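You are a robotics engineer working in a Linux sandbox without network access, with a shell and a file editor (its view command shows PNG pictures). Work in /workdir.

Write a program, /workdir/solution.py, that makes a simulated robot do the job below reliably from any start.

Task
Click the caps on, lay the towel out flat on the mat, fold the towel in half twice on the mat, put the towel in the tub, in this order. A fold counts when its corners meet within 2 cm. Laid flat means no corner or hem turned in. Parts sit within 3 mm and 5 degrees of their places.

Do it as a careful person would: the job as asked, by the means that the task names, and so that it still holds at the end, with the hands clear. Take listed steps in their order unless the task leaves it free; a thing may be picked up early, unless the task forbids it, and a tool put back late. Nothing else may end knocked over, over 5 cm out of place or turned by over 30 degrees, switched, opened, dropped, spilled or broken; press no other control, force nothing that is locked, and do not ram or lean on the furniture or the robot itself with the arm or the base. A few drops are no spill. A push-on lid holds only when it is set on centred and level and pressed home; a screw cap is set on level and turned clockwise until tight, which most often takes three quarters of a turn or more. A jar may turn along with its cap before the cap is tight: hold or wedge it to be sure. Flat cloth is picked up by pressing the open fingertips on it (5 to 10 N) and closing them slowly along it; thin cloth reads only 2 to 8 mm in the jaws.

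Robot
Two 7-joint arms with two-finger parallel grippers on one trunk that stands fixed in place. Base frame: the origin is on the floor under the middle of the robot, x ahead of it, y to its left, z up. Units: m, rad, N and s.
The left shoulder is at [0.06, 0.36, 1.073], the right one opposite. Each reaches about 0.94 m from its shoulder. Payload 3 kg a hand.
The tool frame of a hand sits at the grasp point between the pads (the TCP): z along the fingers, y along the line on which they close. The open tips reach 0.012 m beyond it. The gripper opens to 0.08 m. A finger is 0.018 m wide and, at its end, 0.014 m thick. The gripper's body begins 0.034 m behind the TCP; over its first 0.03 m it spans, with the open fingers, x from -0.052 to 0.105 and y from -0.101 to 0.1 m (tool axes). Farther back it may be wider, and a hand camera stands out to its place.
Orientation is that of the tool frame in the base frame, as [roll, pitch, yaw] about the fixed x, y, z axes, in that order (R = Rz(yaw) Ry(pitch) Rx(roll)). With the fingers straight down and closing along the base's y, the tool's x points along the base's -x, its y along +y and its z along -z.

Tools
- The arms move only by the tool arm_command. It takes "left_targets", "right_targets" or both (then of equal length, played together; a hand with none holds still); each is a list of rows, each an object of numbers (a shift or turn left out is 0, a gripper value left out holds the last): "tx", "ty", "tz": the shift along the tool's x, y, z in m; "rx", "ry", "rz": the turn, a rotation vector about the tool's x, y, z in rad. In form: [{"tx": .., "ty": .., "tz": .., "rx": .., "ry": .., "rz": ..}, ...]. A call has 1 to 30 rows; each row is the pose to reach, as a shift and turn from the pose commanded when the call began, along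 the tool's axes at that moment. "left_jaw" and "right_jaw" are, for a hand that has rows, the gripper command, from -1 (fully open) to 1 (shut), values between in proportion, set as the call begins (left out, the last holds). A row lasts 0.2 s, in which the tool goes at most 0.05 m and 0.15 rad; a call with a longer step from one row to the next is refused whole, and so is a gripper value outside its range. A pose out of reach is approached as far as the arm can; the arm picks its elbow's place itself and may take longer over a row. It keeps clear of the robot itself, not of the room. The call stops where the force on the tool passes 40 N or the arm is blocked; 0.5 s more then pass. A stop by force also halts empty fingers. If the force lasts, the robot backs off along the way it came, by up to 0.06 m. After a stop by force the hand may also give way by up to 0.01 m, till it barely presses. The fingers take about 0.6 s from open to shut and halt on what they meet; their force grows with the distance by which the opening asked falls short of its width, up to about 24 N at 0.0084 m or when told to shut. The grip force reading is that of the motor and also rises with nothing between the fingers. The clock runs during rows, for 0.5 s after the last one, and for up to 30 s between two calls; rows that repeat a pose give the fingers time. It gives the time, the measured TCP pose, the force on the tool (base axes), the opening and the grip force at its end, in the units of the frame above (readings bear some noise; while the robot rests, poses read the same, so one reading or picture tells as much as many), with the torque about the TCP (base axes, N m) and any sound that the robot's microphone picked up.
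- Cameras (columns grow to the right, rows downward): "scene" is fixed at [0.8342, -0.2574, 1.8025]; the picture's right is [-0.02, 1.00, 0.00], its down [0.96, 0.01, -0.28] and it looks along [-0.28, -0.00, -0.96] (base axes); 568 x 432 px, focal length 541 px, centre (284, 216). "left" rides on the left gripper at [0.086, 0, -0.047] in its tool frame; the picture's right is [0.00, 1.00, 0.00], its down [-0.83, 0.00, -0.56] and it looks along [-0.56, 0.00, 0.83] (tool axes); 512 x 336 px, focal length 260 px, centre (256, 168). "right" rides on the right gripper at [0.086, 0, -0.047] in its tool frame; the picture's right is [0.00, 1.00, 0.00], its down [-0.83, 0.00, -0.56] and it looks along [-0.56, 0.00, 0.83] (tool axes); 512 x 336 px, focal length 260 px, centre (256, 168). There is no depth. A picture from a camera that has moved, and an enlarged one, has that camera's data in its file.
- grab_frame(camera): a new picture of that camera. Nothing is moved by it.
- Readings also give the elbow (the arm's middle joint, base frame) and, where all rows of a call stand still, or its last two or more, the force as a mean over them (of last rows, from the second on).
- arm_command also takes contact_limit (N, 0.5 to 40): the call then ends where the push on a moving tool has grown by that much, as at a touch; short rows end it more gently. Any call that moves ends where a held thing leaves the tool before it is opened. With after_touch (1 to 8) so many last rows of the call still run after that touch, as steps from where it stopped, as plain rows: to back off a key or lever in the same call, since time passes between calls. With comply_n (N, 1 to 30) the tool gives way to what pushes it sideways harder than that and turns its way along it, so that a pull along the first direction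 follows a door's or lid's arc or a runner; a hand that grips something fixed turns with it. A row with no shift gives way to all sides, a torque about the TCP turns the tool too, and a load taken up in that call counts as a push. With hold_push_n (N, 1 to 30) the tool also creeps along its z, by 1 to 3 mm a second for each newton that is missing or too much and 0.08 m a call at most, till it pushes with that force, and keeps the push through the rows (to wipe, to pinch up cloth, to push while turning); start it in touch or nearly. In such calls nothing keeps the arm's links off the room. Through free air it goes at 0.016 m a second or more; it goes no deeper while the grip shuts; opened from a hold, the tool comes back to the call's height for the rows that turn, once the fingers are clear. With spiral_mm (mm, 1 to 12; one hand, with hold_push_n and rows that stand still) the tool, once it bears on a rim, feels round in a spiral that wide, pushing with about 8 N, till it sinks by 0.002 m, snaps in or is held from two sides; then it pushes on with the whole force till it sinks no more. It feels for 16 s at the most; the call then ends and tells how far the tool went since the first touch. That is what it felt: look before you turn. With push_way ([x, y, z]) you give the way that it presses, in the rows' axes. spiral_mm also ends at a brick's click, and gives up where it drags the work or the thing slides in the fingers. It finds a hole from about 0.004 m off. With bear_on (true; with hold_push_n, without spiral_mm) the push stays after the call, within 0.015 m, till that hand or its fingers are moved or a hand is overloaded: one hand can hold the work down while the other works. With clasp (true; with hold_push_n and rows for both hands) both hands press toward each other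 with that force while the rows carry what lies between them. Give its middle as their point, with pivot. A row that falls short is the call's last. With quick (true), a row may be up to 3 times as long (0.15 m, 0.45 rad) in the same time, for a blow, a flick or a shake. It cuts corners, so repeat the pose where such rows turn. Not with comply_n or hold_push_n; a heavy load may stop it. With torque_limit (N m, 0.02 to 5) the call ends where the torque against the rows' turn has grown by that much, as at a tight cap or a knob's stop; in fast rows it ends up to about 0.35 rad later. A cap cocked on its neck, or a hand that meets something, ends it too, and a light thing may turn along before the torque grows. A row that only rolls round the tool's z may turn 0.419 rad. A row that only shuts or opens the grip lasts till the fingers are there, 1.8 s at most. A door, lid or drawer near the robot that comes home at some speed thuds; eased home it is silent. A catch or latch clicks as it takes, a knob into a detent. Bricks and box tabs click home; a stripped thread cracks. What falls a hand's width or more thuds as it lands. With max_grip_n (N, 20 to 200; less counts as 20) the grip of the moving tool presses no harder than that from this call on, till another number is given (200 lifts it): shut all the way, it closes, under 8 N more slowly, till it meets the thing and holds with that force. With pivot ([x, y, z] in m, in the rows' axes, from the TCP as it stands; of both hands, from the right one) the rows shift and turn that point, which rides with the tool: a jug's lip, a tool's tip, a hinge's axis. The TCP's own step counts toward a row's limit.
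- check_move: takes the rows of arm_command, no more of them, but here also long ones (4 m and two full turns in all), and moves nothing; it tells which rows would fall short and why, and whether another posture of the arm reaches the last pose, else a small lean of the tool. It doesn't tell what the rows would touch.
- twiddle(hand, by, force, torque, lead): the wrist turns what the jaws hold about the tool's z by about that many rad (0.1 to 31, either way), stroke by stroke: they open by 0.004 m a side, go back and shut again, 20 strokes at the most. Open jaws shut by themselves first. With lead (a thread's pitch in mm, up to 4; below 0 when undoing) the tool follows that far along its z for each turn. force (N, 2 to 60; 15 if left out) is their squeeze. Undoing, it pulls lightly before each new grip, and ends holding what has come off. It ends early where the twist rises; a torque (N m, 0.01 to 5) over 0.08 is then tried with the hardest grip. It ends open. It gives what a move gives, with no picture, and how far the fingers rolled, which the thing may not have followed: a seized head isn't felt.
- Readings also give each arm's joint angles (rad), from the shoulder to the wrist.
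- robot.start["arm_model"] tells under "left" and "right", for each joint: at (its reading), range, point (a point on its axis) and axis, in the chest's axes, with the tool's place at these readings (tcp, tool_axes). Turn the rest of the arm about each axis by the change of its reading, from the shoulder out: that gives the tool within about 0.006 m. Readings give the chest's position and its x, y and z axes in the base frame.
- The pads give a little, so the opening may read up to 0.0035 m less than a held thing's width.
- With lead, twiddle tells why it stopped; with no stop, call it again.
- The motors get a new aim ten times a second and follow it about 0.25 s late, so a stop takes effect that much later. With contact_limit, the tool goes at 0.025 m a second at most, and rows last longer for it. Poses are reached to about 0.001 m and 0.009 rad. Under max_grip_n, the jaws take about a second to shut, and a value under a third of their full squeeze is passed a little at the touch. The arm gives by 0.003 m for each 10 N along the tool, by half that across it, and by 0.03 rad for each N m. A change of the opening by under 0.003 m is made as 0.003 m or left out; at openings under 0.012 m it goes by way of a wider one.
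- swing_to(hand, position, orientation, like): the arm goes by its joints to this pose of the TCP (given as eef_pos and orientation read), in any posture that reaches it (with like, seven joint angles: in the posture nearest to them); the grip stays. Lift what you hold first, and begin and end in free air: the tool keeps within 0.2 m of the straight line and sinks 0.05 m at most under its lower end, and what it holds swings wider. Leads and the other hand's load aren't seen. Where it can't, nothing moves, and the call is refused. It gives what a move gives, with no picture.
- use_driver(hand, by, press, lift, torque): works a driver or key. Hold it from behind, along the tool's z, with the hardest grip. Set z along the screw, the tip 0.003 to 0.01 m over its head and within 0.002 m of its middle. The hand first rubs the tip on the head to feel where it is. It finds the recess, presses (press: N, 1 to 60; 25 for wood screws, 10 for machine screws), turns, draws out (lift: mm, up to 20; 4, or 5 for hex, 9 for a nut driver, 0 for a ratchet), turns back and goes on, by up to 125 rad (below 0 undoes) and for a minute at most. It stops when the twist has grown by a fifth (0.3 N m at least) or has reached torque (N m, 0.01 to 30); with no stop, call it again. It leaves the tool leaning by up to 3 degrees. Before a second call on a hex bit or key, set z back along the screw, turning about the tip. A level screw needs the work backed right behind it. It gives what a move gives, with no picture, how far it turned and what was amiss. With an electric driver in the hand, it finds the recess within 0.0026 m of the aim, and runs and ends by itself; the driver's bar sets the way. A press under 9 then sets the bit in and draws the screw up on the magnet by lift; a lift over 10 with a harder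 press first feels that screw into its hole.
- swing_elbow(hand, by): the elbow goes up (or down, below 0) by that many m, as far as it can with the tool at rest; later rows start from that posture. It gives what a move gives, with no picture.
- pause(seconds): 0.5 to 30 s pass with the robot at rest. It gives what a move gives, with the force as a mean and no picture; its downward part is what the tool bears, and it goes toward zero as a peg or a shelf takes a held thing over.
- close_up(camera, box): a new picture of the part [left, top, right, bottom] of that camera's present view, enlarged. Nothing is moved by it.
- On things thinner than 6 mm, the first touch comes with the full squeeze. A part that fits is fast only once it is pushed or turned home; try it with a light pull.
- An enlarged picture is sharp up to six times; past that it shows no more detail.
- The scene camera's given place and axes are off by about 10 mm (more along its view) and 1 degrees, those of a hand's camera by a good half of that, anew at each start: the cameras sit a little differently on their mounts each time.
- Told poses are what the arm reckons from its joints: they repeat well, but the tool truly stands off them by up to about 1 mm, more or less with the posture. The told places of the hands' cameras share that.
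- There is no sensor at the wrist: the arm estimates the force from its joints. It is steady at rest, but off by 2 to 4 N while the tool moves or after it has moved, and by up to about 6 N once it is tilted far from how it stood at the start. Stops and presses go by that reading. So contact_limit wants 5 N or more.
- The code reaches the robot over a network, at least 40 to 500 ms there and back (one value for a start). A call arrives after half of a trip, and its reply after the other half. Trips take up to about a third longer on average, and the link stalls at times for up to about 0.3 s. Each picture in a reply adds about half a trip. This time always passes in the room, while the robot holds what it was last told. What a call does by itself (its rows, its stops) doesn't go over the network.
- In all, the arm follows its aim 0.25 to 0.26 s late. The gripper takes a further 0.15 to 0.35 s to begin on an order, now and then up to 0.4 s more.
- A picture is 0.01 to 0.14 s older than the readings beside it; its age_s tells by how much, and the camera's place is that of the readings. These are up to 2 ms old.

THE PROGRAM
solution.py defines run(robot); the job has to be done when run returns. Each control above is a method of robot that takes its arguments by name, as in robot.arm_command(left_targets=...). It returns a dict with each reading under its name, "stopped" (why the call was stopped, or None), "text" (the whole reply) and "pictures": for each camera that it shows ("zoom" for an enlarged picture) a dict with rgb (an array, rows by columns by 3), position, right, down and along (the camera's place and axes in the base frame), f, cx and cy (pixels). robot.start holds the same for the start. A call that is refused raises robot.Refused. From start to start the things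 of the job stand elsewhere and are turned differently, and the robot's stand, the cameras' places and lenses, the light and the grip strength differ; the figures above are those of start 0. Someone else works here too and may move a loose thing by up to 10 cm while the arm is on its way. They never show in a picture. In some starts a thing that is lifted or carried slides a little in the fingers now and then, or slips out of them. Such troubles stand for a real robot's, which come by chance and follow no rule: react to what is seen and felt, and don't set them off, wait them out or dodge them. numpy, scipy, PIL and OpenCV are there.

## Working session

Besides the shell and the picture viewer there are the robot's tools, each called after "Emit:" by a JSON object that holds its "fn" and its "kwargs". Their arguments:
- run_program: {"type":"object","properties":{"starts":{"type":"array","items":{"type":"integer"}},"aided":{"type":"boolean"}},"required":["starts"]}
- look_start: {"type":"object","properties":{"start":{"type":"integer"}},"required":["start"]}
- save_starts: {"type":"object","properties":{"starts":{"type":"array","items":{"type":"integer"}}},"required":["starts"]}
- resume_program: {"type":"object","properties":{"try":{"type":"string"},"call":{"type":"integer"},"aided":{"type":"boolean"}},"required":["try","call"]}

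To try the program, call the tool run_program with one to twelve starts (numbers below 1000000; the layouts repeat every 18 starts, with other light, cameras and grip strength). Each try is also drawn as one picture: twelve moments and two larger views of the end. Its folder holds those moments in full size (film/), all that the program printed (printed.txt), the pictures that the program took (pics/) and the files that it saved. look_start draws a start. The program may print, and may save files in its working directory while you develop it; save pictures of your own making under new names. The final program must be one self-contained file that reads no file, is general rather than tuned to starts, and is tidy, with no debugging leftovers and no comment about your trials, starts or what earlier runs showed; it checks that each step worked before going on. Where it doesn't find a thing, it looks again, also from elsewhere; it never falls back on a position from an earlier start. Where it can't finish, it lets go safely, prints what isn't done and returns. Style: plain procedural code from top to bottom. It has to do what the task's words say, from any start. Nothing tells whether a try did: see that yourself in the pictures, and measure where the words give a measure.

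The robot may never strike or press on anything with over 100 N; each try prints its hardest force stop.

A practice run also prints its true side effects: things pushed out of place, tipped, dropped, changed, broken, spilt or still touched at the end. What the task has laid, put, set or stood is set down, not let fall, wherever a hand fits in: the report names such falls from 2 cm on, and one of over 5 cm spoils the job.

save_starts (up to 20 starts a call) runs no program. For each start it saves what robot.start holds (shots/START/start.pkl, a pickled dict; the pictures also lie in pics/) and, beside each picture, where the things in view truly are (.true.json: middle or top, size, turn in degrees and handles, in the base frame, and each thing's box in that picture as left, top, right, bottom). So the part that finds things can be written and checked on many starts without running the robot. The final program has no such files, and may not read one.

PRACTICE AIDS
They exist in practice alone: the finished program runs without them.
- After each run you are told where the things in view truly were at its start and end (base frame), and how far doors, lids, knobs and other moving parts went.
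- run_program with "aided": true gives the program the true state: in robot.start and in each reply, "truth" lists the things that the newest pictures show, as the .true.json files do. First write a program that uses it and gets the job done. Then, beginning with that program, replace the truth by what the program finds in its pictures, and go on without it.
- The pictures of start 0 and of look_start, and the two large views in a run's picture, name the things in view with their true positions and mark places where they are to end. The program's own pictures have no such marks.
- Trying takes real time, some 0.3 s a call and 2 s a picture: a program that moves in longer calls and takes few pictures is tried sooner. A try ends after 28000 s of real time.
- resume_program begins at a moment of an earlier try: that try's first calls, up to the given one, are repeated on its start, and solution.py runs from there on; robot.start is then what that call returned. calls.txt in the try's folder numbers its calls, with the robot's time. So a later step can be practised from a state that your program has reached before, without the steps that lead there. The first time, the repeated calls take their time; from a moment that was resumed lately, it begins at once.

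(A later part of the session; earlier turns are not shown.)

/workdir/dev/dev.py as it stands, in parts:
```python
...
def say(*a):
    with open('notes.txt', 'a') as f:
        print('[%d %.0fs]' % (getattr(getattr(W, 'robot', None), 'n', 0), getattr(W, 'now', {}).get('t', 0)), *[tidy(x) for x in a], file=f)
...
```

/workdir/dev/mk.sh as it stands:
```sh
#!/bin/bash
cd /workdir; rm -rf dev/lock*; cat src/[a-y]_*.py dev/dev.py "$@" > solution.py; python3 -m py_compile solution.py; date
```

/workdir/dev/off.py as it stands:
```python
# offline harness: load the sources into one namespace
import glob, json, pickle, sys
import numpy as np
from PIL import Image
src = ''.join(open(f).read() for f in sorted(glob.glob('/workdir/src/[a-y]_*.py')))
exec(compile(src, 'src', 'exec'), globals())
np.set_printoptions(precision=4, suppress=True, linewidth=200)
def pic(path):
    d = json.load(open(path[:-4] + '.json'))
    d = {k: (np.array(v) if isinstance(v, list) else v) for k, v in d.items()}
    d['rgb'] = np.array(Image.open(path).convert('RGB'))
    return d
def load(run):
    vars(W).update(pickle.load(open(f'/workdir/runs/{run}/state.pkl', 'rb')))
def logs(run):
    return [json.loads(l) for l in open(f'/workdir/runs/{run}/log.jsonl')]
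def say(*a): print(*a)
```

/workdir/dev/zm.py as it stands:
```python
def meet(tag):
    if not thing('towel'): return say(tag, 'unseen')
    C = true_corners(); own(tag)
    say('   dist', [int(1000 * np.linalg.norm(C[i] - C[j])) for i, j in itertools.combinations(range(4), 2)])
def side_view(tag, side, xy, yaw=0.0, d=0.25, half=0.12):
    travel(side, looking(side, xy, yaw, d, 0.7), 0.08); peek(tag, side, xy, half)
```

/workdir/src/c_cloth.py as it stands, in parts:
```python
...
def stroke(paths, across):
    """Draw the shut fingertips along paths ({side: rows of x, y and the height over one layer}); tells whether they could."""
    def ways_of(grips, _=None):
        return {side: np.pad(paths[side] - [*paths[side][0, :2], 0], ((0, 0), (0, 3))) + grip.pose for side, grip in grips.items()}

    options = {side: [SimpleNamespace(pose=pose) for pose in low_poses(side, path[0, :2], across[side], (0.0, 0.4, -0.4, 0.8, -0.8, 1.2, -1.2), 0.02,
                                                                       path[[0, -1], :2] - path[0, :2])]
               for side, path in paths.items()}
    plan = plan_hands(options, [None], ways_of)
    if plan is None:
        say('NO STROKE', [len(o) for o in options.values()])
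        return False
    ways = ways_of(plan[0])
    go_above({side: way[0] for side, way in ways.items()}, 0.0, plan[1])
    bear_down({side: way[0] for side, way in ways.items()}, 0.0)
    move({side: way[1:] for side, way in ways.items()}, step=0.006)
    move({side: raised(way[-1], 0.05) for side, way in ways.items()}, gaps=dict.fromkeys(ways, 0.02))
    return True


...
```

```bash
cd /workdir; python3 - <<'E'
p='src/c_cloth.py'; s=open(p).read()
old='''        say('NO STROKE', [len(o) for o in options.values()])
        return False
'''
new='''        say('NO STROKE', [len(o) for o in options.values()])
        return len(paths) > 1 and any([stroke({"right": paths[side]}, {"right": across[side]}) for side in paths])
'''
assert old in s
open(p,'w').write(s.replace(old,new))
E
cat dev/cache.py dev/notes.sh dev/grid.py; dev/mk.sh dev/zm.py dev/w2.py
```

```text
# write the calibration of a run's start into cache/START.pkl, from its pictures
exec(open('/workdir/dev/off.py').read())
import os
os.makedirs('/workdir/cache',exist_ok=True)
for run in sys.argv[1:]:
    load(run); s=int(run.split('start')[1])
    fs=sorted(glob.glob(f'/workdir/runs/{run}/pics/*.png'))
    W.cast={c:colour_cast(pic(f'/workdir/runs/{run}/pics/000_{c}.png')['rgb']) for c in W.error}
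    fs=[f for f in fs if '/000_' not in f and ('left' in f or 'right' in f)][:6]
    q=fit_cameras([corrected(pic(f),f.split('_')[-1][:-4]) for f in fs])
    pickle.dump({'mat':W.mat,'error':W.error},open(f'/workdir/cache/{s}.pkl','wb')); print(s,q,W.mat)
#!/bin/bash
for d in "$@"; do echo == ${d#runs/}; grep -v "POSTURE\|\] lay 0.001" $d/notes.txt | grep -v "${SKIP:-zzzz}" | grep "${ONLY:-.}" | sed 's/^\[\([0-9]*\) [0-9]*s\]/\1/; s/  */ /g; s/\b0\.\([0-9]\)/.\1/g' | cut -c1-${CUT:-125}; done
import sys, glob, re
from PIL import Image, ImageDraw
run, pat, cols, w = sys.argv[1], sys.argv[2], int(sys.argv[3]), int(sys.argv[4])
only = [int(a) for a in sys.argv[5:]]
dirs = sorted(glob.glob(f'/workdir/runs/{run}_start*'), key=lambda d: int(d.split('start')[1]))
dirs = [d for d in dirs if not only or int(d.split('start')[1]) in only]
h = int(w * 0.72)
M = Image.new('RGB', (w * cols, h * len(dirs)))
for r, d in enumerate(dirs):
    for c, f in enumerate([f for f in sorted(glob.glob(d + '/s[0-9]*.jpg')) if re.search(pat, f.split('/')[-1])][:cols]):
        i = Image.open(f).convert('RGB')
        if i.size == (860, 560): i = i.crop((60, 20, 810, 560))
        s = min(w / i.width, h / i.height); i = i.resize((int(i.width * s), int(i.height * s)), Image.LANCZOS)
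        t = d.split('start')[1] + '/' + f.split('/')[-1][1:-4]; D = ImageDraw.Draw(i); D.rectangle([0, 0, 6 * len(t) + 4, 12], fill=0); D.text((2, 0), t, fill=(255, 255, 0))
        M.paste(i, (w * c, h * r))
M.save('/workdir/pics/m.png')
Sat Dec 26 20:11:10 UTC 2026
```

Emit:
{"fn": "run_program", "kwargs": {"starts": [0,1,2,3,4,5,6,7,9,10,12,13], "aided": true}}

```text
start 0: the program ran to its end; ended at 357 s after 199 calls; force stops 1, the hardest at 40 N; side effects: none; picture: runs/048_start0/film.png
truly, at the start (base frame, m): glue manifold middle [0.608, -0.524, 0.763], turned 174.0 degrees; yellow port cap middle [0.719, -0.497, 0.749], turned -79.0 degrees; yellow port cap middle [0.585, -0.6, 0.749], turned -129.0 degrees; yellow port cap middle [0.468, -0.465, 0.749], turned 120.0 degrees; yellow port cap middle [0.453, -0.558, 0.749], turned -37.0 degrees; towel middle [0.77, 0.027, 0.756], its own corners [[0.745, 0.028, 0.741], [0.714, -0.04, 0.756], [0.729, 0.003, 0.777], [0.832, 0.138, 0.741]], 28% lying open; mat top [0.64, -0.255, 0.741], turned -90.0 degrees; tub middle [0.54, 0.07, 0.765], turned -90.0 degrees; burnt screen middle [0.89, -0.095, 0.765], turned -90.0 degrees; new screen middle [0.875, -0.155, 0.765], turned -90.0 degrees; screen retainer middle [0.92, -0.035, 0.745], turned -90.0 degrees
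truly, at the end (base frame, m): glue manifold middle [0.608, -0.524, 0.763], turned 174.0 degrees; yellow port cap middle [0.719, -0.497, 0.749], turned -79.0 degrees; yellow port cap middle [0.585, -0.6, 0.749], turned -129.0 degrees; yellow port cap middle [0.468, -0.465, 0.749], turned 120.0 degrees; yellow port cap middle [0.453, -0.558, 0.749], turned -37.0 degrees; towel middle [0.634, -0.26, 0.742], its own corners [[0.486, -0.411, 0.742], [0.779, -0.4, 0.745], [0.776, -0.118, 0.757], [0.5, -0.126, 0.742]], 99% lying open; mat top [0.64, -0.255, 0.741], turned -90.0 degrees; tub top [0.54, 0.07, 0.744], turned -90.0 degrees; tub middle [0.54, 0.07, 0.765], turned -90.0 degrees; new screen middle [0.875, -0.155, 0.765], turned -90.0 degrees; burnt screen middle [0.89, -0.095, 0.765], turned -90.0 degrees; glue filter base middle [0.895, -0.27, 0.803], turned -90.0 degrees

start 1: the program ran to its end; ended at 370 s after 220 calls; force stops 1, the hardest at 40 N; side effects: none; picture: runs/048_start1/film.png
truly, at the start (base frame, m): glue manifold middle [0.603, -0.413, 0.763], turned -91.0 degrees; yellow port cap middle [0.523, -0.399, 0.749], turned -16.0 degrees; yellow port cap middle [0.415, -0.439, 0.749], turned 48.0 degrees; yellow port cap middle [0.362, -0.449, 0.749], turned -148.0 degrees; yellow port cap middle [0.371, -0.409, 0.749], turned 178.0 degrees; towel middle [0.683, 0.158, 0.756], its own corners [[0.659, 0.152, 0.741], [0.666, 0.093, 0.78], [0.669, 0.089, 0.774], [0.68, 0.276, 0.741]], 28% lying open; mat top [0.54, -0.155, 0.741], turned -90.0 degrees; tub top [0.44, 0.17, 0.744], turned -90.0 degrees; tub middle [0.44, 0.17, 0.765], turned -90.0 degrees; scrap tray middle [0.72, -0.425, 0.755], turned -90.0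 degrees; filter bell middle [0.785, -0.295, 0.777], turned -90.0 degrees; black thumb nut middle [0.815, -0.36, 0.749], turned -90.0 degrees; rubber stamp middle [0.49, 0.455, 0.918], turned -90.0 degrees; burnt screen middle [0.79, 0.005, 0.765], turned -90.0 degrees; new screen middle [0.775, -0.055, 0.765], turned -90.0 degrees; test record slip middle [0.375, 0.44, 0.881], its own corners [[0.325, 0.474, 0.88], [0.325, 0.406, 0.881], [0.425, 0.406, 0.88], [0.425, 0.474, 0.88]], 100% lying open
truly, at the end (base frame, m): glue manifold middle [0.603, -0.413, 0.763], turned -91.0 degrees; yellow port cap middle [0.523, -0.399, 0.749], turned -16.0 degrees; yellow port cap middle [0.415, -0.439, 0.749], turned 48.0 degrees; yellow port cap middle [0.362, -0.449, 0.749], turned -148.0 degrees; yellow port cap middle [0.371, -0.409, 0.749], turned 178.0 degrees; towel middle [0.52, -0.155, 0.742], its own corners [[0.673, -0.302, 0.746], [0.378, -0.303, 0.751], [0.367, -0.01, 0.749], [0.66, -0.01, 0.757]], 100% lying open; mat top [0.54, -0.155, 0.741], turned -90.0 degrees; tub top [0.44, 0.17, 0.744], turned -90.0 degrees; test record slip middle [0.375, 0.44, 0.881], its own corners [[0.325, 0.474, 0.88], [0.325, 0.406, 0.881], [0.425, 0.406, 0.88], [0.425, 0.474, 0.88]], 100% lying open; rubber stamp middle [0.49, 0.455, 0.918], turned -90.0 degrees; tub middle [0.44, 0.17, 0.765], turned -90.0 degrees; new screen middle [0.775, -0.055, 0.765], turned -90.0 degrees; burnt screen middle [0.79, 0.005, 0.765], turned -90.0 degrees; glue filter base middle [0.795, -0.17, 0.803], turned -90.0 degrees

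start 2: the program ran to its end; ended at 452 s after 234 calls; force stops 3, the hardest at 40 N; side effects: none; picture: runs/048_start2/film.png
truly, at the start (base frame, m): glue manifold middle [0.472, -0.353, 0.764], turned -76.0 degrees; yellow port cap middle [0.345, -0.493, 0.749], turned -166.0 degrees; yellow port cap middle [0.463, -0.461, 0.749], turned 159.0 degrees; yellow port cap middle [0.516, -0.494, 0.749], turned -116.0 degrees; yellow port cap middle [0.598, -0.404, 0.749], turned 155.0 degrees; towel middle [0.661, 0.234, 0.758], its own corners [[0.644, 0.229, 0.741], [0.655, 0.162, 0.757], [0.633, 0.174, 0.763], [0.666, 0.358, 0.741]], 26% lying open; mat top [0.54, -0.155, 0.741], turned -90.0 degrees; tub top [0.44, 0.17, 0.744], turned -90.0 degrees; tub middle [0.44, 0.17, 0.765], turned -90.0 degrees; scrap tray middle [0.72, -0.425, 0.755], turned -90.0 degrees; filter bell middle [0.785, -0.295, 0.777], turned -90.0 degrees
truly, at the end (base frame, m): glue manifold middle [0.472, -0.353, 0.764], turned -76.0 degrees; yellow port cap middle [0.345, -0.493, 0.749], turned -166.0 degrees; yellow port cap middle [0.463, -0.461, 0.749], turned 159.0 degrees; yellow port cap middle [0.516, -0.494, 0.749], turned -116.0 degrees; yellow port cap middle [0.598, -0.404, 0.749], turned 155.0 degrees; towel middle [0.498, -0.122, 0.745], its own corners [[0.402, -0.268, 0.742], [0.597, -0.241, 0.743], [0.639, 0.018, 0.758], [0.381, 0.004, 0.744]], 81% lying open; mat top [0.54, -0.155, 0.741], turned -90.0 degrees; tub top [0.44, 0.17, 0.744], turned -90.0 degrees; test record slip middle [0.375, 0.44, 0.881], its own corners [[0.325, 0.474, 0.88], [0.325, 0.406, 0.881], [0.425, 0.406, 0.88], [0.425, 0.474, 0.88]], 100% lying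 open; tub middle [0.44, 0.17, 0.765], turned -90.0 degrees; filter bell middle [0.785, -0.295, 0.777], turned -90.0 degrees; glue filter base middle [0.795, -0.17, 0.803], turned -90.0 degrees; new screen middle [0.775, -0.055, 0.765], turned -90.0 degrees; scrap tray middle [0.72, -0.425, 0.755], turned -90.0 degrees

start 3: the program ran to its end; ended at 377 s after 203 calls; force stops 0; side effects: shop towel is still touched; picture: runs/048_start3/film.png
truly, at the start (base frame, m): glue manifold middle [0.585, -0.419, 0.763], turned -89.0 degrees; yellow port cap middle [0.634, -0.374, 0.749], turned -160.0 degrees; yellow port cap middle [0.489, -0.379, 0.749], turned -36.0 degrees; yellow port cap middle [0.386, -0.386, 0.749], turned 22.0 degrees; yellow port cap middle [0.47, -0.432, 0.749], turned -61.0 degrees; towel middle [0.68, 0.172, 0.756], its own corners [[0.658, 0.177, 0.741], [0.61, 0.128, 0.755], [0.646, 0.152, 0.773], [0.749, 0.232, 0.741]], 28% lying open; mat top [0.54, -0.155, 0.741], turned -90.0 degrees; tub top [0.44, 0.17, 0.744], turned -90.0 degrees; tub middle [0.44, 0.17, 0.765], turned -90.0 degrees
truly, at the end (base frame, m): glue manifold middle [0.585, -0.419, 0.763], turned -89.0 degrees; yellow port cap middle [0.634, -0.374, 0.749], turned -160.0 degrees; yellow port cap middle [0.489, -0.379, 0.749], turned -36.0 degrees; yellow port cap middle [0.386, -0.386, 0.749], turned 22.0 degrees; yellow port cap middle [0.47, -0.432, 0.749], turned -61.0 degrees; towel middle [0.569, 0.004, 0.751], its own corners [[0.679, 0.186, 0.756], [0.548, -0.007, 0.742], [0.482, -0.169, 0.747], [0.57, -0.016, 0.742]], 49% lying open; mat top [0.54, -0.155, 0.741], turned -90.0 degrees; tub top [0.44, 0.17, 0.744],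 turned -90.0 degrees; screen retainer middle [0.82, 0.065, 0.745], turned -90.0 degrees; burnt screen middle [0.79, 0.005, 0.765], turned -90.0 degrees; tub middle [0.44, 0.17, 0.765], turned -90.0 degrees; new screen middle [0.775, -0.055, 0.765], turned -90.0 degrees; glue filter base middle [0.795, -0.17, 0.803], turned -90.0 degrees; filter bell middle [0.785, -0.295, 0.777], turned -90.0 degrees; leaflet middle [0.979, -0.155, 0.873], turned -90.0 degrees

start 4: the program ran to its end; ended at 391 s after 178 calls; force stops 2, the hardest at 40 N; side effects: none; picture: runs/048_start4/film.png
truly, at the start (base frame, m): glue manifold middle [0.511, -0.686, 0.763], turned -92.0 degrees; yellow port cap middle [0.326, -0.628, 0.749], turned 34.0 degrees; yellow port cap middle [0.4, -0.68, 0.749], turned -173.0 degrees; yellow port cap middle [0.38, -0.747, 0.749], turned 62.0 degrees; yellow port cap middle [0.321, -0.747, 0.749], turned 97.0 degrees; towel middle [0.605, -0.123, 0.755], its own corners [[0.588, -0.118, 0.741], [0.568, -0.193, 0.743], [0.555, -0.166, 0.759], [0.669, -0.017, 0.741]], 28% lying open; mat top [0.49, -0.405, 0.741], turned -90.0 degrees; tub top [0.39, -0.08, 0.744], turned -90.0 degrees; burnt screen middle [0.74, -0.245, 0.765], turned -90.0 degrees; tub middle [0.39, -0.08, 0.765], turned -90.0 degrees; screen retainer middle [0.77, -0.185, 0.745], turned -90.0 degrees; new screen middle [0.725, -0.305, 0.765], turned -90.0 degrees; filter bell middle [0.735, -0.545, 0.777], turned -90.0 degrees; glue filter base middle [0.745, -0.42, 0.803], turned -90.0 degrees; scrap tray middle [0.67, -0.675, 0.755], turned -90.0 degrees
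truly, at the end (base frame, m): glue manifold middle [0.511, -0.686, 0.763], turned -92.0 degrees; yellow port cap middle [0.326, -0.628, 0.749], turned 34.0 degrees; yellow port cap middle [0.4, -0.68, 0.749], turned -173.0 degrees; yellow port cap middle [0.38, -0.747, 0.749], turned 62.0 degrees; yellow port cap middle [0.321, -0.747, 0.749], turned 97.0 degrees; towel middle [0.475, -0.393, 0.743], its own corners [[0.616, -0.24, 0.742], [0.628, -0.536, 0.742], [0.331, -0.548, 0.742], [0.33, -0.253, 0.756]], 99% lying open; mat top [0.49, -0.405, 0.741], turned -90.0 degrees; tub top [0.39, -0.08, 0.744], turned -90.0 degrees; test record slip middle [0.325, 0.19, 0.881], its own corners [[0.275, 0.224, 0.88], [0.275, 0.156, 0.881], [0.375, 0.156, 0.88], [0.375, 0.224, 0.88]], 100% lying open; test record slip middle [0.329, 0.262, 0.881], its own corners [[0.279, 0.296, 0.88], [0.279, 0.228, 0.88], [0.379, 0.228, 0.88], [0.379, 0.296, 0.88]], 100% lying open; filter bell middle [0.735, -0.545, 0.777], turned -90.0 degrees; tub middle [0.39, -0.08, 0.765], turned -90.0 degrees; glue filter base middle [0.745, -0.42, 0.803], turned -90.0 degrees; scrap tray middle [0.67, -0.675, 0.755], turned -90.0 degrees; new screen middle [0.725, -0.305, 0.765], turned -90.0 degrees

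start 5: the program ran to its end; ended at 391 s after 211 calls; force stops 0; side effects: shop towel is still touched; picture: runs/048_start5/film.png
truly, at the start (base frame, m): glue manifold middle [0.558, -0.52, 0.763], turned 146.0 degrees; yellow port cap middle [0.441, -0.486, 0.749], turned 22.0 degrees; yellow port cap middle [0.448, -0.55, 0.749], turned -56.0 degrees; yellow port cap middle [0.367, -0.464, 0.749], turned -34.0 degrees; yellow port cap middle [0.37, -0.515, 0.749], turned 44.0 degrees; towel middle [0.698, 0.085, 0.755], its own corners [[0.678, 0.092, 0.741], [0.652, 0.017, 0.745], [0.658, 0.039, 0.749], [0.776, 0.183, 0.741]], 29% lying open; mat top [0.54, -0.255, 0.741], turned -90.0 degrees; tub top [0.44, 0.07, 0.744], turned -90.0 degrees; new screen middle [0.775, -0.155, 0.765], turned -90.0 degrees; burnt screen middle [0.79, -0.095, 0.765], turned -90.0 degrees; tub middle [0.44, 0.07, 0.765], turned -90.0 degrees; screen retainer middle [0.82, -0.035, 0.745], turned -90.0 degrees; glue filter base middle [0.795, -0.27, 0.803], turned -90.0 degrees; filter bell middle [0.785, -0.395, 0.777], turned -90.0 degrees
truly, at the end (base frame, m): glue manifold middle [0.558, -0.52, 0.763], turned 146.0 degrees; yellow port cap middle [0.441, -0.486, 0.749], turned 22.0 degrees; yellow port cap middle [0.448, -0.55, 0.749], turned -56.0 degrees; yellow port cap middle [0.367, -0.464, 0.749], turned -34.0 degrees; yellow port cap middle [0.37, -0.515, 0.749], turned 44.0 degrees; towel middle [0.619, -0.208, 0.747], its own corners [[0.582, -0.357, 0.755], [0.599, -0.27, 0.742], [0.679, -0.005, 0.755], [0.447, -0.154, 0.742]], 67% lying open; mat top [0.54, -0.255, 0.741], turned -90.0 degrees; tub top [0.44, 0.07, 0.744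], turned -90.0 degrees; burnt screen middle [0.79, -0.095, 0.765], turned -90.0 degrees; screen retainer middle [0.82, -0.035, 0.745], turned -90.0 degrees; new screen middle [0.775, -0.155, 0.765], turned -90.0 degrees; tub middle [0.44, 0.07, 0.765], turned -90.0 degrees; glue filter base middle [0.795, -0.27, 0.803], turned -90.0 degrees; leaflet middle [0.979, -0.255, 0.873], turned -90.0 degrees; filter bell middle [0.785, -0.395, 0.777], turned -90.0 degrees; rubber stamp middle [0.49, 0.355, 0.918], turned -90.0 degrees
truly, parts that move: bronze bush slides from 0 (shut) to 10 (open) mm: 0 at the start, 0 to 0 on the way, 0 at the end

start 6: the program ran to its end; ended at 339 s after 179 calls; force stops 3, the hardest at 40 N; side effects: none; picture: runs/048_start6/film.png
truly, at the start (base frame, m): glue manifold middle [0.509, -0.645, 0.763], turned -156.0 degrees; yellow port cap middle [0.399, -0.646, 0.749], turned 127.0 degrees; yellow port cap middle [0.591, -0.726, 0.749], turned -78.0 degrees; yellow port cap middle [0.301, -0.748, 0.749], turned 177.0 degrees; yellow port cap middle [0.512, -0.74, 0.749], turned -138.0 degrees; towel middle [0.624, -0.042, 0.755], its own corners [[0.601, -0.036, 0.741], [0.562, -0.103, 0.748], [0.595, -0.05, 0.765], [0.691, 0.048, 0.741]], 28% lying open; mat top [0.49, -0.405, 0.741], turned -90.0 degrees; tub top [0.39, -0.08, 0.744], turned -90.0 degrees; tub middle [0.39, -0.08, 0.765], turned -90.0 degrees; burnt screen middle [0.74, -0.245, 0.765], turned -90.0 degrees; screen retainer middle [0.77, -0.185, 0.745], turned -90.0 degrees; new screen middle [0.725, -0.305, 0.765], turned -90.0 degrees; test record slip middle [0.329, 0.262, 0.881], its own corners [[0.279, 0.296, 0.88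], [0.279, 0.228, 0.88], [0.379, 0.228, 0.88], [0.379, 0.296, 0.88]], 100% lying open
truly, at the end (base frame, m): glue manifold middle [0.509, -0.645, 0.763], turned -156.0 degrees; yellow port cap middle [0.399, -0.646, 0.749], turned 127.0 degrees; yellow port cap middle [0.591, -0.726, 0.749], turned -78.0 degrees; yellow port cap middle [0.301, -0.748, 0.749], turned 177.0 degrees; yellow port cap middle [0.512, -0.74, 0.749], turned -138.0 degrees; towel middle [0.461, -0.39, 0.742], its own corners [[0.318, -0.539, 0.742], [0.61, -0.536, 0.742], [0.607, -0.242, 0.749], [0.31, -0.243, 0.742]], 100% lying open; mat top [0.49, -0.405, 0.741], turned -90.0 degrees; tub top [0.39, -0.08, 0.744], turned -90.0 degrees; rubber stamp middle [0.44, 0.205, 0.918], turned -90.0 degrees; test record slip middle [0.325, 0.19, 0.881], its own corners [[0.275, 0.224, 0.88], [0.275, 0.156, 0.881], [0.375, 0.156, 0.88], [0.375, 0.224, 0.88]], 100% lying open; test record slip middle [0.329, 0.262, 0.881], its own corners [[0.279, 0.296, 0.88], [0.279, 0.228, 0.88], [0.379, 0.228, 0.88], [0.379, 0.296, 0.88]], 100% lying open; tub middle [0.39, -0.08, 0.765], turned -90.0 degrees; filter bell middle [0.735, -0.545, 0.777], turned -90.0 degrees; glue filter base middle [0.745, -0.42, 0.803], turned -90.0 degrees; scrap tray middle [0.67, -0.675, 0.755], turned -90.0 degrees; new screen middle [0.725, -0.305, 0.765], turned -90.0 degrees

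start 7: the program ran to its end; ended at 660 s after 333 calls; force stops 0; side effects: none; picture: runs/048_start7/film.png
truly, at the start (base frame, m): glue manifold middle [0.682, -0.487, 0.763], turned -94.0 degrees; yellow port cap middle [0.472, -0.45, 0.749], turned -31.0 degrees; yellow port cap middle [0.55, -0.441, 0.749], turned -150.0 degrees; yellow port cap middle [0.617, -0.435, 0.749], turned -75.0 degrees; yellow port cap middle [0.523, -0.486, 0.749], turned 136.0 degrees; towel middle [0.793, 0.158, 0.756], its own corners [[0.77, 0.152, 0.741], [0.761, 0.08, 0.744], [0.744, 0.13, 0.766], [0.835, 0.248, 0.741]], 26% lying open; mat top [0.64, -0.205, 0.741], turned -90.0 degrees; tub top [0.54, 0.12, 0.744], turned -90.0 degrees; tub middle [0.54, 0.12, 0.765], turned -90.0 degrees; scrap tray middle [0.82, -0.475, 0.755], turned -90.0 degrees; test record slip middle [0.475, 0.39, 0.881], its own corners [[0.425, 0.424, 0.88], [0.425, 0.356, 0.881], [0.525, 0.356, 0.88], [0.525, 0.424, 0.88]], 100% lying open
truly, at the end (base frame, m): glue manifold middle [0.682, -0.487, 0.763], turned -94.0 degrees; yellow port cap middle [0.472, -0.45, 0.749], turned -31.0 degrees; yellow port cap middle [0.55, -0.441, 0.749], turned -150.0 degrees; yellow port cap middle [0.617, -0.435, 0.749], turned -75.0 degrees; yellow port cap middle [0.523, -0.486, 0.749], turned 136.0 degrees; towel middle [0.538, 0.122, 0.759], its own corners [[0.586, 0.186, 0.751], [0.583, 0.184, 0.787], [0.596, 0.195, 0.757], [0.6, 0.179, 0.751]], 21% lying open; mat top [0.64, -0.205, 0.741], turned -90.0 degrees; tub top [0.54, 0.12, 0.744], turned -90.0 degrees; tub middle [0.54, 0.12, 0.765], turned -90.0 degrees; test record slip middle [0.475, 0.39, 0.881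], its own corners [[0.425, 0.424, 0.88], [0.425, 0.356, 0.881], [0.525, 0.356, 0.88], [0.525, 0.424, 0.88]], 100% lying open

start 9: the program ran to its end; ended at 366 s after 207 calls; force stops 0; side effects: none; picture: runs/048_start9/film.png
truly, at the start (base frame, m): glue manifold middle [0.58, -0.519, 0.763], turned -151.0 degrees; yellow port cap middle [0.47, -0.557, 0.749], turned -110.0 degrees; yellow port cap middle [0.372, -0.393, 0.749], turned 66.0 degrees; yellow port cap middle [0.572, -0.432, 0.749], turned -64.0 degrees; yellow port cap middle [0.418, -0.428, 0.749], turned 24.0 degrees; towel middle [0.69, 0.085, 0.755], its own corners [[0.668, 0.085, 0.741], [0.657, 0.012, 0.749], [0.654, 0.031, 0.752], [0.738, 0.179, 0.741]], 27% lying open; mat top [0.59, -0.205, 0.741], turned -90.0 degrees; tub top [0.49, 0.12, 0.744], turned -90.0 degrees; tub middle [0.49, 0.12, 0.765], turned -90.0 degrees; test record slip middle [0.425, 0.39, 0.881], its own corners [[0.375, 0.424, 0.88], [0.375, 0.356, 0.881], [0.475, 0.356, 0.88], [0.475, 0.424, 0.88]], 100% lying open; rubber stamp middle [0.54, 0.405, 0.918], turned -90.0 degrees; test record slip middle [0.429, 0.462, 0.881], its own corners [[0.379, 0.496, 0.88], [0.379, 0.428, 0.88], [0.479, 0.428, 0.88], [0.479, 0.496, 0.88]], 100% lying open
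truly, at the end (base frame, m): glue manifold middle [0.58, -0.519, 0.763], turned -151.0 degrees; yellow port cap middle [0.47, -0.557, 0.749], turned -110.0 degrees; yellow port cap middle [0.372, -0.393, 0.749], turned 66.0 degrees; yellow port cap middle [0.572, -0.432, 0.749], turned -64.0 degrees; yellow port cap middle [0.418, -0.428, 0.749], turned 24.0 degrees; towel middle [0.609, -0.184, 0.743], its own corners [[0.473, -0.026, 0.745], [0.722, -0.058, 0.742], [0.744, -0.339, 0.744], [0.455, -0.319, 0.747]], 95% lying open; mat top [0.59, -0.205, 0.741], turned -90.0 degrees; tub top [0.49, 0.12, 0.744], turned -90.0 degrees; test record slip middle [0.425, 0.39, 0.881], its own corners [[0.375, 0.424, 0.88], [0.375, 0.356, 0.881], [0.475, 0.356, 0.88], [0.475, 0.424, 0.88]], 100% lying open; test record slip middle [0.429, 0.462, 0.881], its own corners [[0.379, 0.496, 0.88], [0.379, 0.428, 0.88], [0.479, 0.428, 0.88], [0.479, 0.496, 0.88]], 100% lying open; rubber stamp middle [0.54, 0.405, 0.918], turned -90.0 degrees; test record slip middle [0.425, 0.534, 0.881], its own corners [[0.375, 0.568, 0.88], [0.375, 0.5, 0.88], [0.475, 0.5, 0.88], [0.475, 0.568, 0.88]], 100% lying open; filter bell middle [0.835, -0.345, 0.777], turned -90.0 degrees; glue filter base middle [0.845, -0.22, 0.803], turned -90.0 degrees; new screen middle [0.825, -0.105, 0.765], turned -90.0 degrees; scrap tray middle [0.77, -0.475, 0.755], turned -90.0 degrees

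start 10: the program ran to its end; ended at 389 s after 197 calls; force stops 0; side effects: none; picture: runs/048_start10/film.png
truly, at the start (base frame, m): glue manifold middle [0.615, -0.501, 0.764], turned -143.0 degrees; yellow port cap middle [0.693, -0.644, 0.749], turned -116.0 degrees; yellow port cap middle [0.513, -0.521, 0.749], turned -1.0 degrees; yellow port cap middle [0.472, -0.533, 0.749], turned -5.0 degrees; yellow port cap middle [0.595, -0.611, 0.749], turned 43.0 degrees; towel middle [0.743, -0.022, 0.755], its own corners [[0.722, -0.019, 0.741], [0.71, -0.094, 0.744], [0.711, -0.079, 0.749], [0.802, 0.087, 0.741]], 29% lying open; mat top [0.64, -0.305, 0.741], turned -90.0 degrees; tub top [0.54, 0.02, 0.744], turned -90.0 degrees; tub middle [0.54, 0.02, 0.765], turned -90.0 degrees; test record slip middle [0.475, 0.29, 0.881], its own corners [[0.425, 0.324, 0.88], [0.425, 0.256, 0.881], [0.525, 0.256, 0.88], [0.525, 0.324, 0.88]], 100% lying open
truly, at the end (base frame, m): glue manifold middle [0.615, -0.501, 0.764], turned -143.0 degrees; yellow port cap middle [0.693, -0.644, 0.749], turned -116.0 degrees; yellow port cap middle [0.513, -0.521, 0.749], turned -1.0 degrees; yellow port cap middle [0.472, -0.533, 0.749], turned -5.0 degrees; yellow port cap middle [0.595, -0.611, 0.749], turned 43.0 degrees; towel middle [0.617, -0.27, 0.743], its own corners [[0.465, -0.414, 0.742], [0.756, -0.411, 0.751], [0.761, -0.125, 0.742], [0.478, -0.129, 0.75]], 97% lying open; mat top [0.64, -0.305, 0.741], turned -90.0 degrees; tub top [0.54, 0.02, 0.744], turned -90.0 degrees; test record slip middle [0.475, 0.29, 0.881], its own corners [[0.425, 0.324, 0.88], [0.425, 0.256, 0.881], [0.525, 0.256, 0.88], [0.525, 0.324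, 0.88]], 100% lying open; filter bell middle [0.885, -0.445, 0.777], turned -90.0 degrees; glue filter base middle [0.895, -0.32, 0.803], turned -90.0 degrees; new screen middle [0.875, -0.205, 0.765], turned -90.0 degrees; tub middle [0.54, 0.02, 0.765], turned -90.0 degrees; scrap tray middle [0.82, -0.575, 0.755], turned -90.0 degrees

start 12: the program ran to its end; ended at 353 s after 182 calls; force stops 0; side effects: none; picture: runs/048_start12/film.png
truly, at the start (base frame, m): glue manifold middle [0.667, -0.472, 0.764], turned 106.0 degrees; yellow port cap middle [0.513, -0.61, 0.749], turned 20.0 degrees; yellow port cap middle [0.471, -0.577, 0.749], turned -159.0 degrees; yellow port cap middle [0.721, -0.607, 0.749], turned 66.0 degrees; yellow port cap middle [0.465, -0.48, 0.749], turned 127.0 degrees; towel middle [0.771, 0.09, 0.756], its own corners [[0.751, 0.094, 0.741], [0.723, 0.029, 0.75], [0.724, 0.036, 0.754], [0.812, 0.195, 0.741]], 26% lying open; mat top [0.64, -0.255, 0.741], turned -90.0 degrees; tub top [0.54, 0.07, 0.744], turned -90.0 degrees; tub middle [0.54, 0.07, 0.765], turned -90.0 degrees; burnt screen middle [0.89, -0.095, 0.765], turned -90.0 degrees; test record slip middle [0.475, 0.34, 0.881], its own corners [[0.425, 0.374, 0.88], [0.425, 0.306, 0.881], [0.525, 0.306, 0.88], [0.525, 0.374, 0.88]], 100% lying open; new screen middle [0.875, -0.155, 0.765], turned -90.0 degrees; screen retainer middle [0.92, -0.035, 0.745], turned -90.0 degrees; test record slip middle [0.479, 0.412, 0.881], its own corners [[0.429, 0.446, 0.88], [0.429, 0.378, 0.88], [0.529, 0.378, 0.88], [0.529, 0.446, 0.88]], 100% lying open; scrap tray middle [0.82, -0.525, 0.755], turned -90.0 degrees
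truly, at the end (base frame, m): glue manifold middle [0.667, -0.472, 0.764], turned 106.0 degrees; yellow port cap middle [0.513, -0.61, 0.749], turned 20.0 degrees; yellow port cap middle [0.471, -0.577, 0.749], turned -159.0 degrees; yellow port cap middle [0.721, -0.607, 0.749], turned 66.0 degrees; yellow port cap middle [0.465, -0.48, 0.749], turned 127.0 degrees; towel middle [0.637, -0.228, 0.742], its own corners [[0.486, -0.374, 0.742], [0.785, -0.376, 0.742], [0.789, -0.081, 0.75], [0.493, -0.077, 0.742]], 100% lying open; mat top [0.64, -0.255, 0.741], turned -90.0 degrees; tub top [0.54, 0.07, 0.744], turned -90.0 degrees; test record slip middle [0.475, 0.34, 0.881], its own corners [[0.425, 0.374, 0.88], [0.425, 0.306, 0.881], [0.525, 0.306, 0.88], [0.525, 0.374, 0.88]], 100% lying open; test record slip middle [0.479, 0.412, 0.881], its own corners [[0.429, 0.446, 0.88], [0.429, 0.378, 0.88], [0.529, 0.378, 0.88], [0.529, 0.446, 0.88]], 100% lying open; tub middle [0.54, 0.07, 0.765], turned -90.0 degrees; new screen middle [0.875, -0.155, 0.765], turned -90.0 degrees; burnt screen middle [0.89, -0.095, 0.765], turned -90.0 degrees; glue filter base middle [0.895, -0.27, 0.803], turned -90.0 degrees

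start 13: the program ran to its end; ended at 412 s after 240 calls; force stops 2, the hardest at 40 N; side effects: none; picture: runs/048_start13/film.png
truly, at the start (base frame, m): glue manifold middle [0.59, -0.35, 0.764], turned -138.0 degrees; yellow port cap middle [0.32, -0.457, 0.749], turned -133.0 degrees; yellow port cap middle [0.409, -0.379, 0.749], turned -95.0 degrees; yellow port cap middle [0.572, -0.497, 0.749], turned -169.0 degrees; yellow port cap middle [0.487, -0.389, 0.749], turned -4.0 degrees; towel middle [0.668, 0.179, 0.756], its own corners [[0.645, 0.176, 0.741], [0.628, 0.117, 0.767], [0.646, 0.11, 0.758], [0.714, 0.3, 0.741]], 31% lying open; mat top [0.54, -0.155, 0.741], turned -90.0 degrees; tub top [0.44, 0.17, 0.744], turned -90.0 degrees; burnt screen middle [0.79, 0.005, 0.765], turned -90.0 degrees; new screen middle [0.775, -0.055, 0.765], turned -90.0 degrees; scrap tray middle [0.72, -0.425, 0.755], turned -90.0 degrees; tub middle [0.44, 0.17, 0.765], turned -90.0 degrees; screen retainer middle [0.82, 0.065, 0.745], turned -90.0 degrees; glue filter base middle [0.795, -0.17, 0.803], turned -90.0 degrees; filter bell middle [0.785, -0.295, 0.777], turned -90.0 degrees
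truly, at the end (base frame, m): glue manifold middle [0.59, -0.35, 0.764], turned -138.0 degrees; yellow port cap middle [0.32, -0.457, 0.749], turned -133.0 degrees; yellow port cap middle [0.409, -0.379, 0.749], turned -95.0 degrees; yellow port cap middle [0.572, -0.497, 0.749], turned -169.0 degrees; yellow port cap middle [0.487, -0.389, 0.749], turned -4.0 degrees; towel middle [0.555, -0.122, 0.75], its own corners [[0.411, -0.225, 0.742], [0.672, -0.261, 0.742], [0.693, -0.005, 0.743], [0.486, -0.009, 0.742]], 63% lying open; mat top [0.54, -0.155, 0.741], turned -90.0 degrees; tub top [0.44, 0.17, 0.744], turned -90.0 degrees; test record slip middle [0.375, 0.44, 0.881], its own corners [[0.325, 0.474, 0.88], [0.325, 0.406, 0.881], [0.425, 0.406, 0.88], [0.425, 0.474, 0.88]], 100% lying open; rubber stamp middle [0.49, 0.455, 0.918], turned -90.0 degrees; filter bell middle [0.785, -0.295, 0.777], turned -90.0 degrees; glue filter base middle [0.795, -0.17, 0.803], turned -90.0 degrees; tub middle [0.44, 0.17, 0.765], turned -90.0 degrees; new screen middle [0.775, -0.055, 0.765], turned -90.0 degrees; scrap tray middle [0.72, -0.425, 0.755], turned -90.0 degrees; press lever middle [0.788, 0.49, 1.164], turned to -0.0 degrees (shut 0.0, open 105.0)
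truly, parts that move: press lever turns from 0 (shut) to 105 (open) degrees: -0 at the start, -0 to -0 on the way, -0 at the end
```

```bash
cd /workdir; python3 dev/cache.py 048_start3 048_start5 048_start7 048_start12; SKIP="ridge\|pinch\|hang \|tub " CUT=150 dev/notes.sh runs/048_start7 runs/048_start1 runs/048_start6
```

```text
3 0.9049615653389238 [ 0.5397 -0.1544]
5 0.9152652005174644 [ 0.5398 -0.2554]
7 0.8706603131381893 [ 0.6401 -0.2052]
12 0.8060453400503779 [ 0.6395 -0.2549]
== 048_start7
17 calibrated
17 hover .002 ease 0 tilt .15 at -.045
26 SEEN .267 [.13 .127] [.174 .206] [.021 .008 .02 .025] (145,274:0) (270,402:17) (88,301:0) (119,413:0) (200,464:0) (83,393:0) (167,455:0) (140,418:0
26 true (130,357,1) (121,285,4) (104,335,26) (195,453,1) open .26
39 SEEN .327 [.309 .287] [.122 .123] [.007 .075 .032 .006] (113,360:0) (125,310:0) (-54,99:5) (12,79:22) (-80,162:58) (111,180:1) (16,283:0) (-33,215:
39 true (-49,140,2) (-38,89,2) (66,197,18) (79,264,57) open .33
39 pair (20,1) ((.5969,.08859),(0,<x=(-.1,.14) y=.08 lean=0 back=0 length=.2 slack=0>))
67 SEEN .290 [.175 .313] [.138 .113] [.025 .013 .005 .01 ] (163,204:0) (40,-53:64) (123,-81:1) (37,106:0) (141,210:0) (145,-33:0) (148,130:0)
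67 true (40,-57,2) (117,-68,2) (66,113,25) (143,114,34) open .3
88 SEEN .402 [.154 .11 ] [.297 .325] [.037 .008 .049 .039] (97,285:0) (137,262:4) (-83,16:75) (24,31:0) (-98,114:0) (69,85:0)
88 true (134,325,6) (0,177,10) (-85,14,2) (62,75,2) open .43
88 pair (4,1) ((1.735,-.6236),(0,<x=(-.1,.14) y=.08 lean=0 back=0 length=.2 slack=0>))
104 SEEN .418 [.259 .36 ] [.173 .142] [.056 .018 .043 .021] (118,227:9) (153,-97:3) (102,-125:0) (2,31:0) (146,221:1) (153,201:0) (39,-73:0) (156,-28:
104 true (140,232,7) (7,25,22) (103,-115,2) (125,-24,2) open .41
104 pair (1,9) ((-1.575,1.679),(0,<x=(.19,-.13) y=0 lean=0 back=1 length=.265 slack=.01>))
133 SEEN .969 [.279 .298] [.28 .292] [.001 .007 .017 .005] (130,-179:63) (-133,117:1) (142,109:67) (-148,-142:0) (-107,123:0) (-153,-94:0) (-130,-158:
133 true (-123,115,2) (-147,-143,18) (131,-180,5) (143,113,2) open .95
142 smoothed 0
151 SEEN .992 [.288 .291] [.293 .284] [.001 .005 .002 .005] (112,-160:65) (-162,146:63) (129,120:63) (-166,-138:59)
151 true (-162,151,2) (-166,-137,16) (113,-162,5) (129,125,2) open .97
151 fold plan (2,2) (([-1.645 .015 .199],[1.486 0. 0. ]),(0,(-.07,0)))
176 strip ([.076 .141],[ .063 -.142]) (.003191,.006958)
176 true strip (74,141,10) (35,-136,2) (57,-140,23) (45,150,2) open .51
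176 dist (279,281,31,30,286,291)
197 strip ([.077 .14 ],[ .069 -.143]) (.006869,-.005948)
197 true strip (74,142,9) (35,-136,2) (67,-144,11) (58,148,4) open .49
197 dist (280,286,17,34,284,292)
218 strip ([.079 .14 ],[ .073 -.142]) (.006486,-.001686)
218 true strip (75,143,6) (35,-136,2) (73,-143,7) (78,141,7) open .49
218 dist (281,286,3,38,280,284)
242 strip ([.088 .13 ],[ .071 -.144]) (.003223,.001626)
242 true strip (75,142,8) (35,-136,2) (72,-145,5) (89,134,2) open .49
242 dist (280,287,17,38,275,279)
263 strip ([.078 .146],[ .072 -.142]) (.003099,2.284e-06)
263 true strip (75,143,6) (35,-136,2) (69,-145,10) (77,147,5) open .51
263 dist (281,288,4,36,286,292)
267 scoop down r z3.2 F6.5 gap49.7 
271 scooped r z3.1 F3.4 gap8.8 
272 true scoop (75,143,7) (35,-136,2) (58,-134,29) (77,147,7) open .47
272 dist (281,278,4,35,286,282)
275 true landed (75,143,7) (49,89,10) (66,121,36) (77,147,7) open .27
275 dist (60,37,4,44,64,40)
287 true FOLD2 (75,143,2) (51,123,30) (68,145,6) (77,148,2) open .27
287 dist (41,8,5,36,45,10)
287 sides [.146 .151 .15 .144]
288 shift [.016 .012]
304 true SLID2 (75,144,2) (63,129,29) (78,146,4) (77,148,2) open .27
304 dist (33,4,4,33,35,2)
304 sides [.141 .154 .152 .149]
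316 true stack (67,136,24) (44,115,56) (80,137,35) (67,140,18) open .22
316 dist (44,17,7,47,50,21)
318 true hung (-112,307,264) (-139,288,297) (-99,306,275) (-112,311,258) open .12
318 dist (46,17,7,49,52,21)
332 true TUB (-54,391,11) (-57,389,47) (-44,400,17) (-40,384,11) open .21
332 dist (36,14,15,34,40,17)
332 sides [.135 .158 .119 .129]
== 048_start1
0 hover .002 ease 0 tilt .45 at 0
12 SEEN .272 [.173 .18 ] [.146 .144] [.01 .032 .019 .024] (141,427:79) (157,227:0) (96,241:0) (75,273:0) (92,353:0) (236,351:0) (64,319:0) (219,390:0)
12 true (119,307,1) (126,248,40) (129,244,34) (140,431,1) open .28
25 SEEN .484 [.147 .218] [.368 .241] [.025 .029 .036 .013] (-104,15:86) (114,327:0) (132,316:0) (-118,127:0) (37,64:0)
25 true (-4,167,25) (-106,13,2) (22,162,2) (137,342,17) open .47
25 pair (4,1) ((1.843,-2.189),(0,<x=(-.1,.14) y=.08 lean=0 back=0 length=.2 slack=0>))
41 SEEN .549 [.202 .345] [.266 .195] [.005 .015 .096 .007] (161,-111:0) (99,-110:0) (-66,65:61) (146,231:0) (62,-84:0) (154,212:0) (162,-77:0)
41 true (-69,68,2) (99,-113,2) (-18,24,2) (138,258,16) open .52
41 pair (1,10) ((-1.571,-.07979),(0,<x=(.19,-.13) y=0 lean=0 back=1 length=.265 slack=.01>))
65 SEEN .905 [.28 .283] [.275 .282] [.004 .005 0. .03 ] (-146,134:7) (-144,-138:0) (118,-124:1) (139,148:63) (-135,95:0) (43,-139:0) (-98,143:0)
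65 true (-147,-138,6) (105,-125,27) (142,152,2) (-150,135,2) open .89
65 pair (18,20) ((-.5231,.8104),(0,<x=(.19,-.13) y=0 lean=0 back=1 length=.265 slack=.01>))
99 SEEN .927 [.276 .291] [.269 .28 ] [.011 .004 .002 .007] (-146,-134:3) (-138,129:0) (133,-146:67) (141,143:56) (-140,98:0) (-94,145:0)
99 true (-148,-136,2) (137,-148,2) (142,150,2) (-146,124,2) open .92
108 smoothed 0
117 SEEN .932 [.283 .275] [.286 .277] [.014 .004 .003 .001] (-200,-178:2) (96,99:57) (78,-172:67) (-185,92:0) (100,24:0) (-161,107:0)
117 true (-205,-181,2) (81,-174,2) (99,104,2) (-174,91,2) open .92
117 pair (10,4) ((-2.386,1.903),(0,<x=(-.2,.12) y=0 lean=0 back=1 length=.265 slack=.01>))
157 SEEN .966 [.271 .297] [.281 .296] [.004 .01 .007 .006] (-163,133:0) (130,-150:73) (-152,-144:49) (124,131:6) (95,144:0)
157 true (133,-151,5) (-151,-147,17) (-164,134,19) (114,132,18) open .95
165 ODD row 4 (right hand): the force on the tool passed its limit at 40 
166 smoothed 0
178 SEEN .972 [.278 .292] [.283 .292] [.003 .009 .004 .003] (-172,136:1) (130,-148:67) (-154,-145:39) (120,132:12) (94,143:0)
178 true (132,-149,6) (-154,-147,18) (-173,138,12) (111,132,18) open .96
187 smoothed 0
199 SEEN .990 [.287 .287] [.286 .293] [.004 .008 .001 .001] (126,-144:71) (-178,142:3) (-166,-146:94) (115,133:8) (86,146:0)
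199 true (127,-144,7) (-167,-147,12) (-180,143,9) (106,134,18) open .98
208 smoothed 1
220 true last (133,-147,6) (-162,-148,11) (-173,145,9) (120,145,17) open 1.0
220 UNFINISHED the towel does not lie flat
== 048_start6
0 hover .001 ease .004 tilt .3 at -.045
9 SEEN .267 [.13 .144] [.165 .186] [.016 .011 .021 .021] (200,449:68) (90,285:0) (49,331:0) (90,430:1) (232,327:0) (242,361:0) (123,425:0) (57,373:0) 
9 true (111,369,1) (72,302,8) (105,355,25) (201,453,1) open .28
22 SEEN .525 [.177 .192] [.333 .379] [.023 .005 .043 .134] (-27,14:81) (116,374:0) (-78,150:0) (110,79:0) (129,358:0)
22 true (42,170,3) (-28,13,3) (35,188,1) (124,392,23) open .51
22 pair (4,1) ((1.98,-1.906),(0,<x=(-.1,.14) y=.08 lean=0 back=0 length=.2 slack=0>))
29 ODD row 1 (right hand): the force on the tool passed its limit at 40 
39 SEEN .541 [.175 .36 ] [.249 .196] [.023 .007 .061 .012] (147,-107:10) (147,232:0) (84,-106:0) (-67,80:56) (61,-84:0) (108,-109:0)
39 true (-70,79,2) (86,-110,2) (-21,24,2) (139,257,22) open .52
39 pair (1,10) ((-1.568,-.1419),(0,<x=(.19,-.13) y=0 lean=0 back=1 length=.265 slack=.01>))
64 SEEN .922 [.268 .292] [.271 .284] [.001 .006 .005 .009] (-146,-136:0) (-140,140:0) (139,144:76) (135,-147:50)
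64 true (-148,-137,9) (141,-149,3) (142,148,2) (-144,141,6) open .92
64 NO STROKE (8,14)
77 smoothed 0
87 SEEN .971 [.293 .289] [.279 .288] [.007 .003 .003 .006] (-214,-123:45) (74,159:82) (-192,163:33) (72,-126:54) (-203,96:0)
87 true (-218,-126,1) (76,-129,2) (78,163,2) (-185,160,1) open .97
87 pair (10,10) ((-2.336,-.8544),(0,<x=(-.2,.12) y=0 lean=0 back=1 length=.265 slack=.01>))
125 SEEN .955 [.29 .273] [.286 .287] [.01 .002 .005 .003] (129,138:49) (-156,-143:61) (-150,146:66) (127,-132:54)
125 true (-159,-146,2) (131,-137,2) (136,144,14) (-153,150,2) open .95
133 ODD row 1 (right hand): the force on the tool passed its limit at 40 
134 smoothed 1
143 SEEN .962 [.289 .275] [.287 .287] [.009 .004 .004 .003] (134,143:22) (-154,-145:69) (127,-132:42) (-150,146:59)
143 true (-159,-146,2) (131,-137,2) (136,145,11) (-153,150,2) open .95
151 ODD row 2 (right hand): the force on the tool passed its limit at 40 
152 smoothed 1
161 SEEN .966 [.289 .277] [.287 .288] [.01 .003 .006 .003] (137,143:11) (-156,-143:66) (127,-133:45) (-151,146:54)
161 true (-159,-146,2) (131,-137,2) (135,145,11) (-153,150,2) open .95
170 smoothed 0
179 SEEN 1.002 [.294 .287] [.293 .286] [.003 .001 .001 .002] (116,161:60) (-170,-131:62) (-176,160:79) (117,-126:69)
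179 true (-172,-134,2) (120,-131,2) (117,163,9) (-180,162,2) open 1.0
179 fold plan (1,2) None
179 UNFINISHED fold 1
```

```bash
cd /workdir; python3 dev/grid.py 048 'flat|last' 7 280 0 1 4 6 10 12; 
```

```text
(no output)
```

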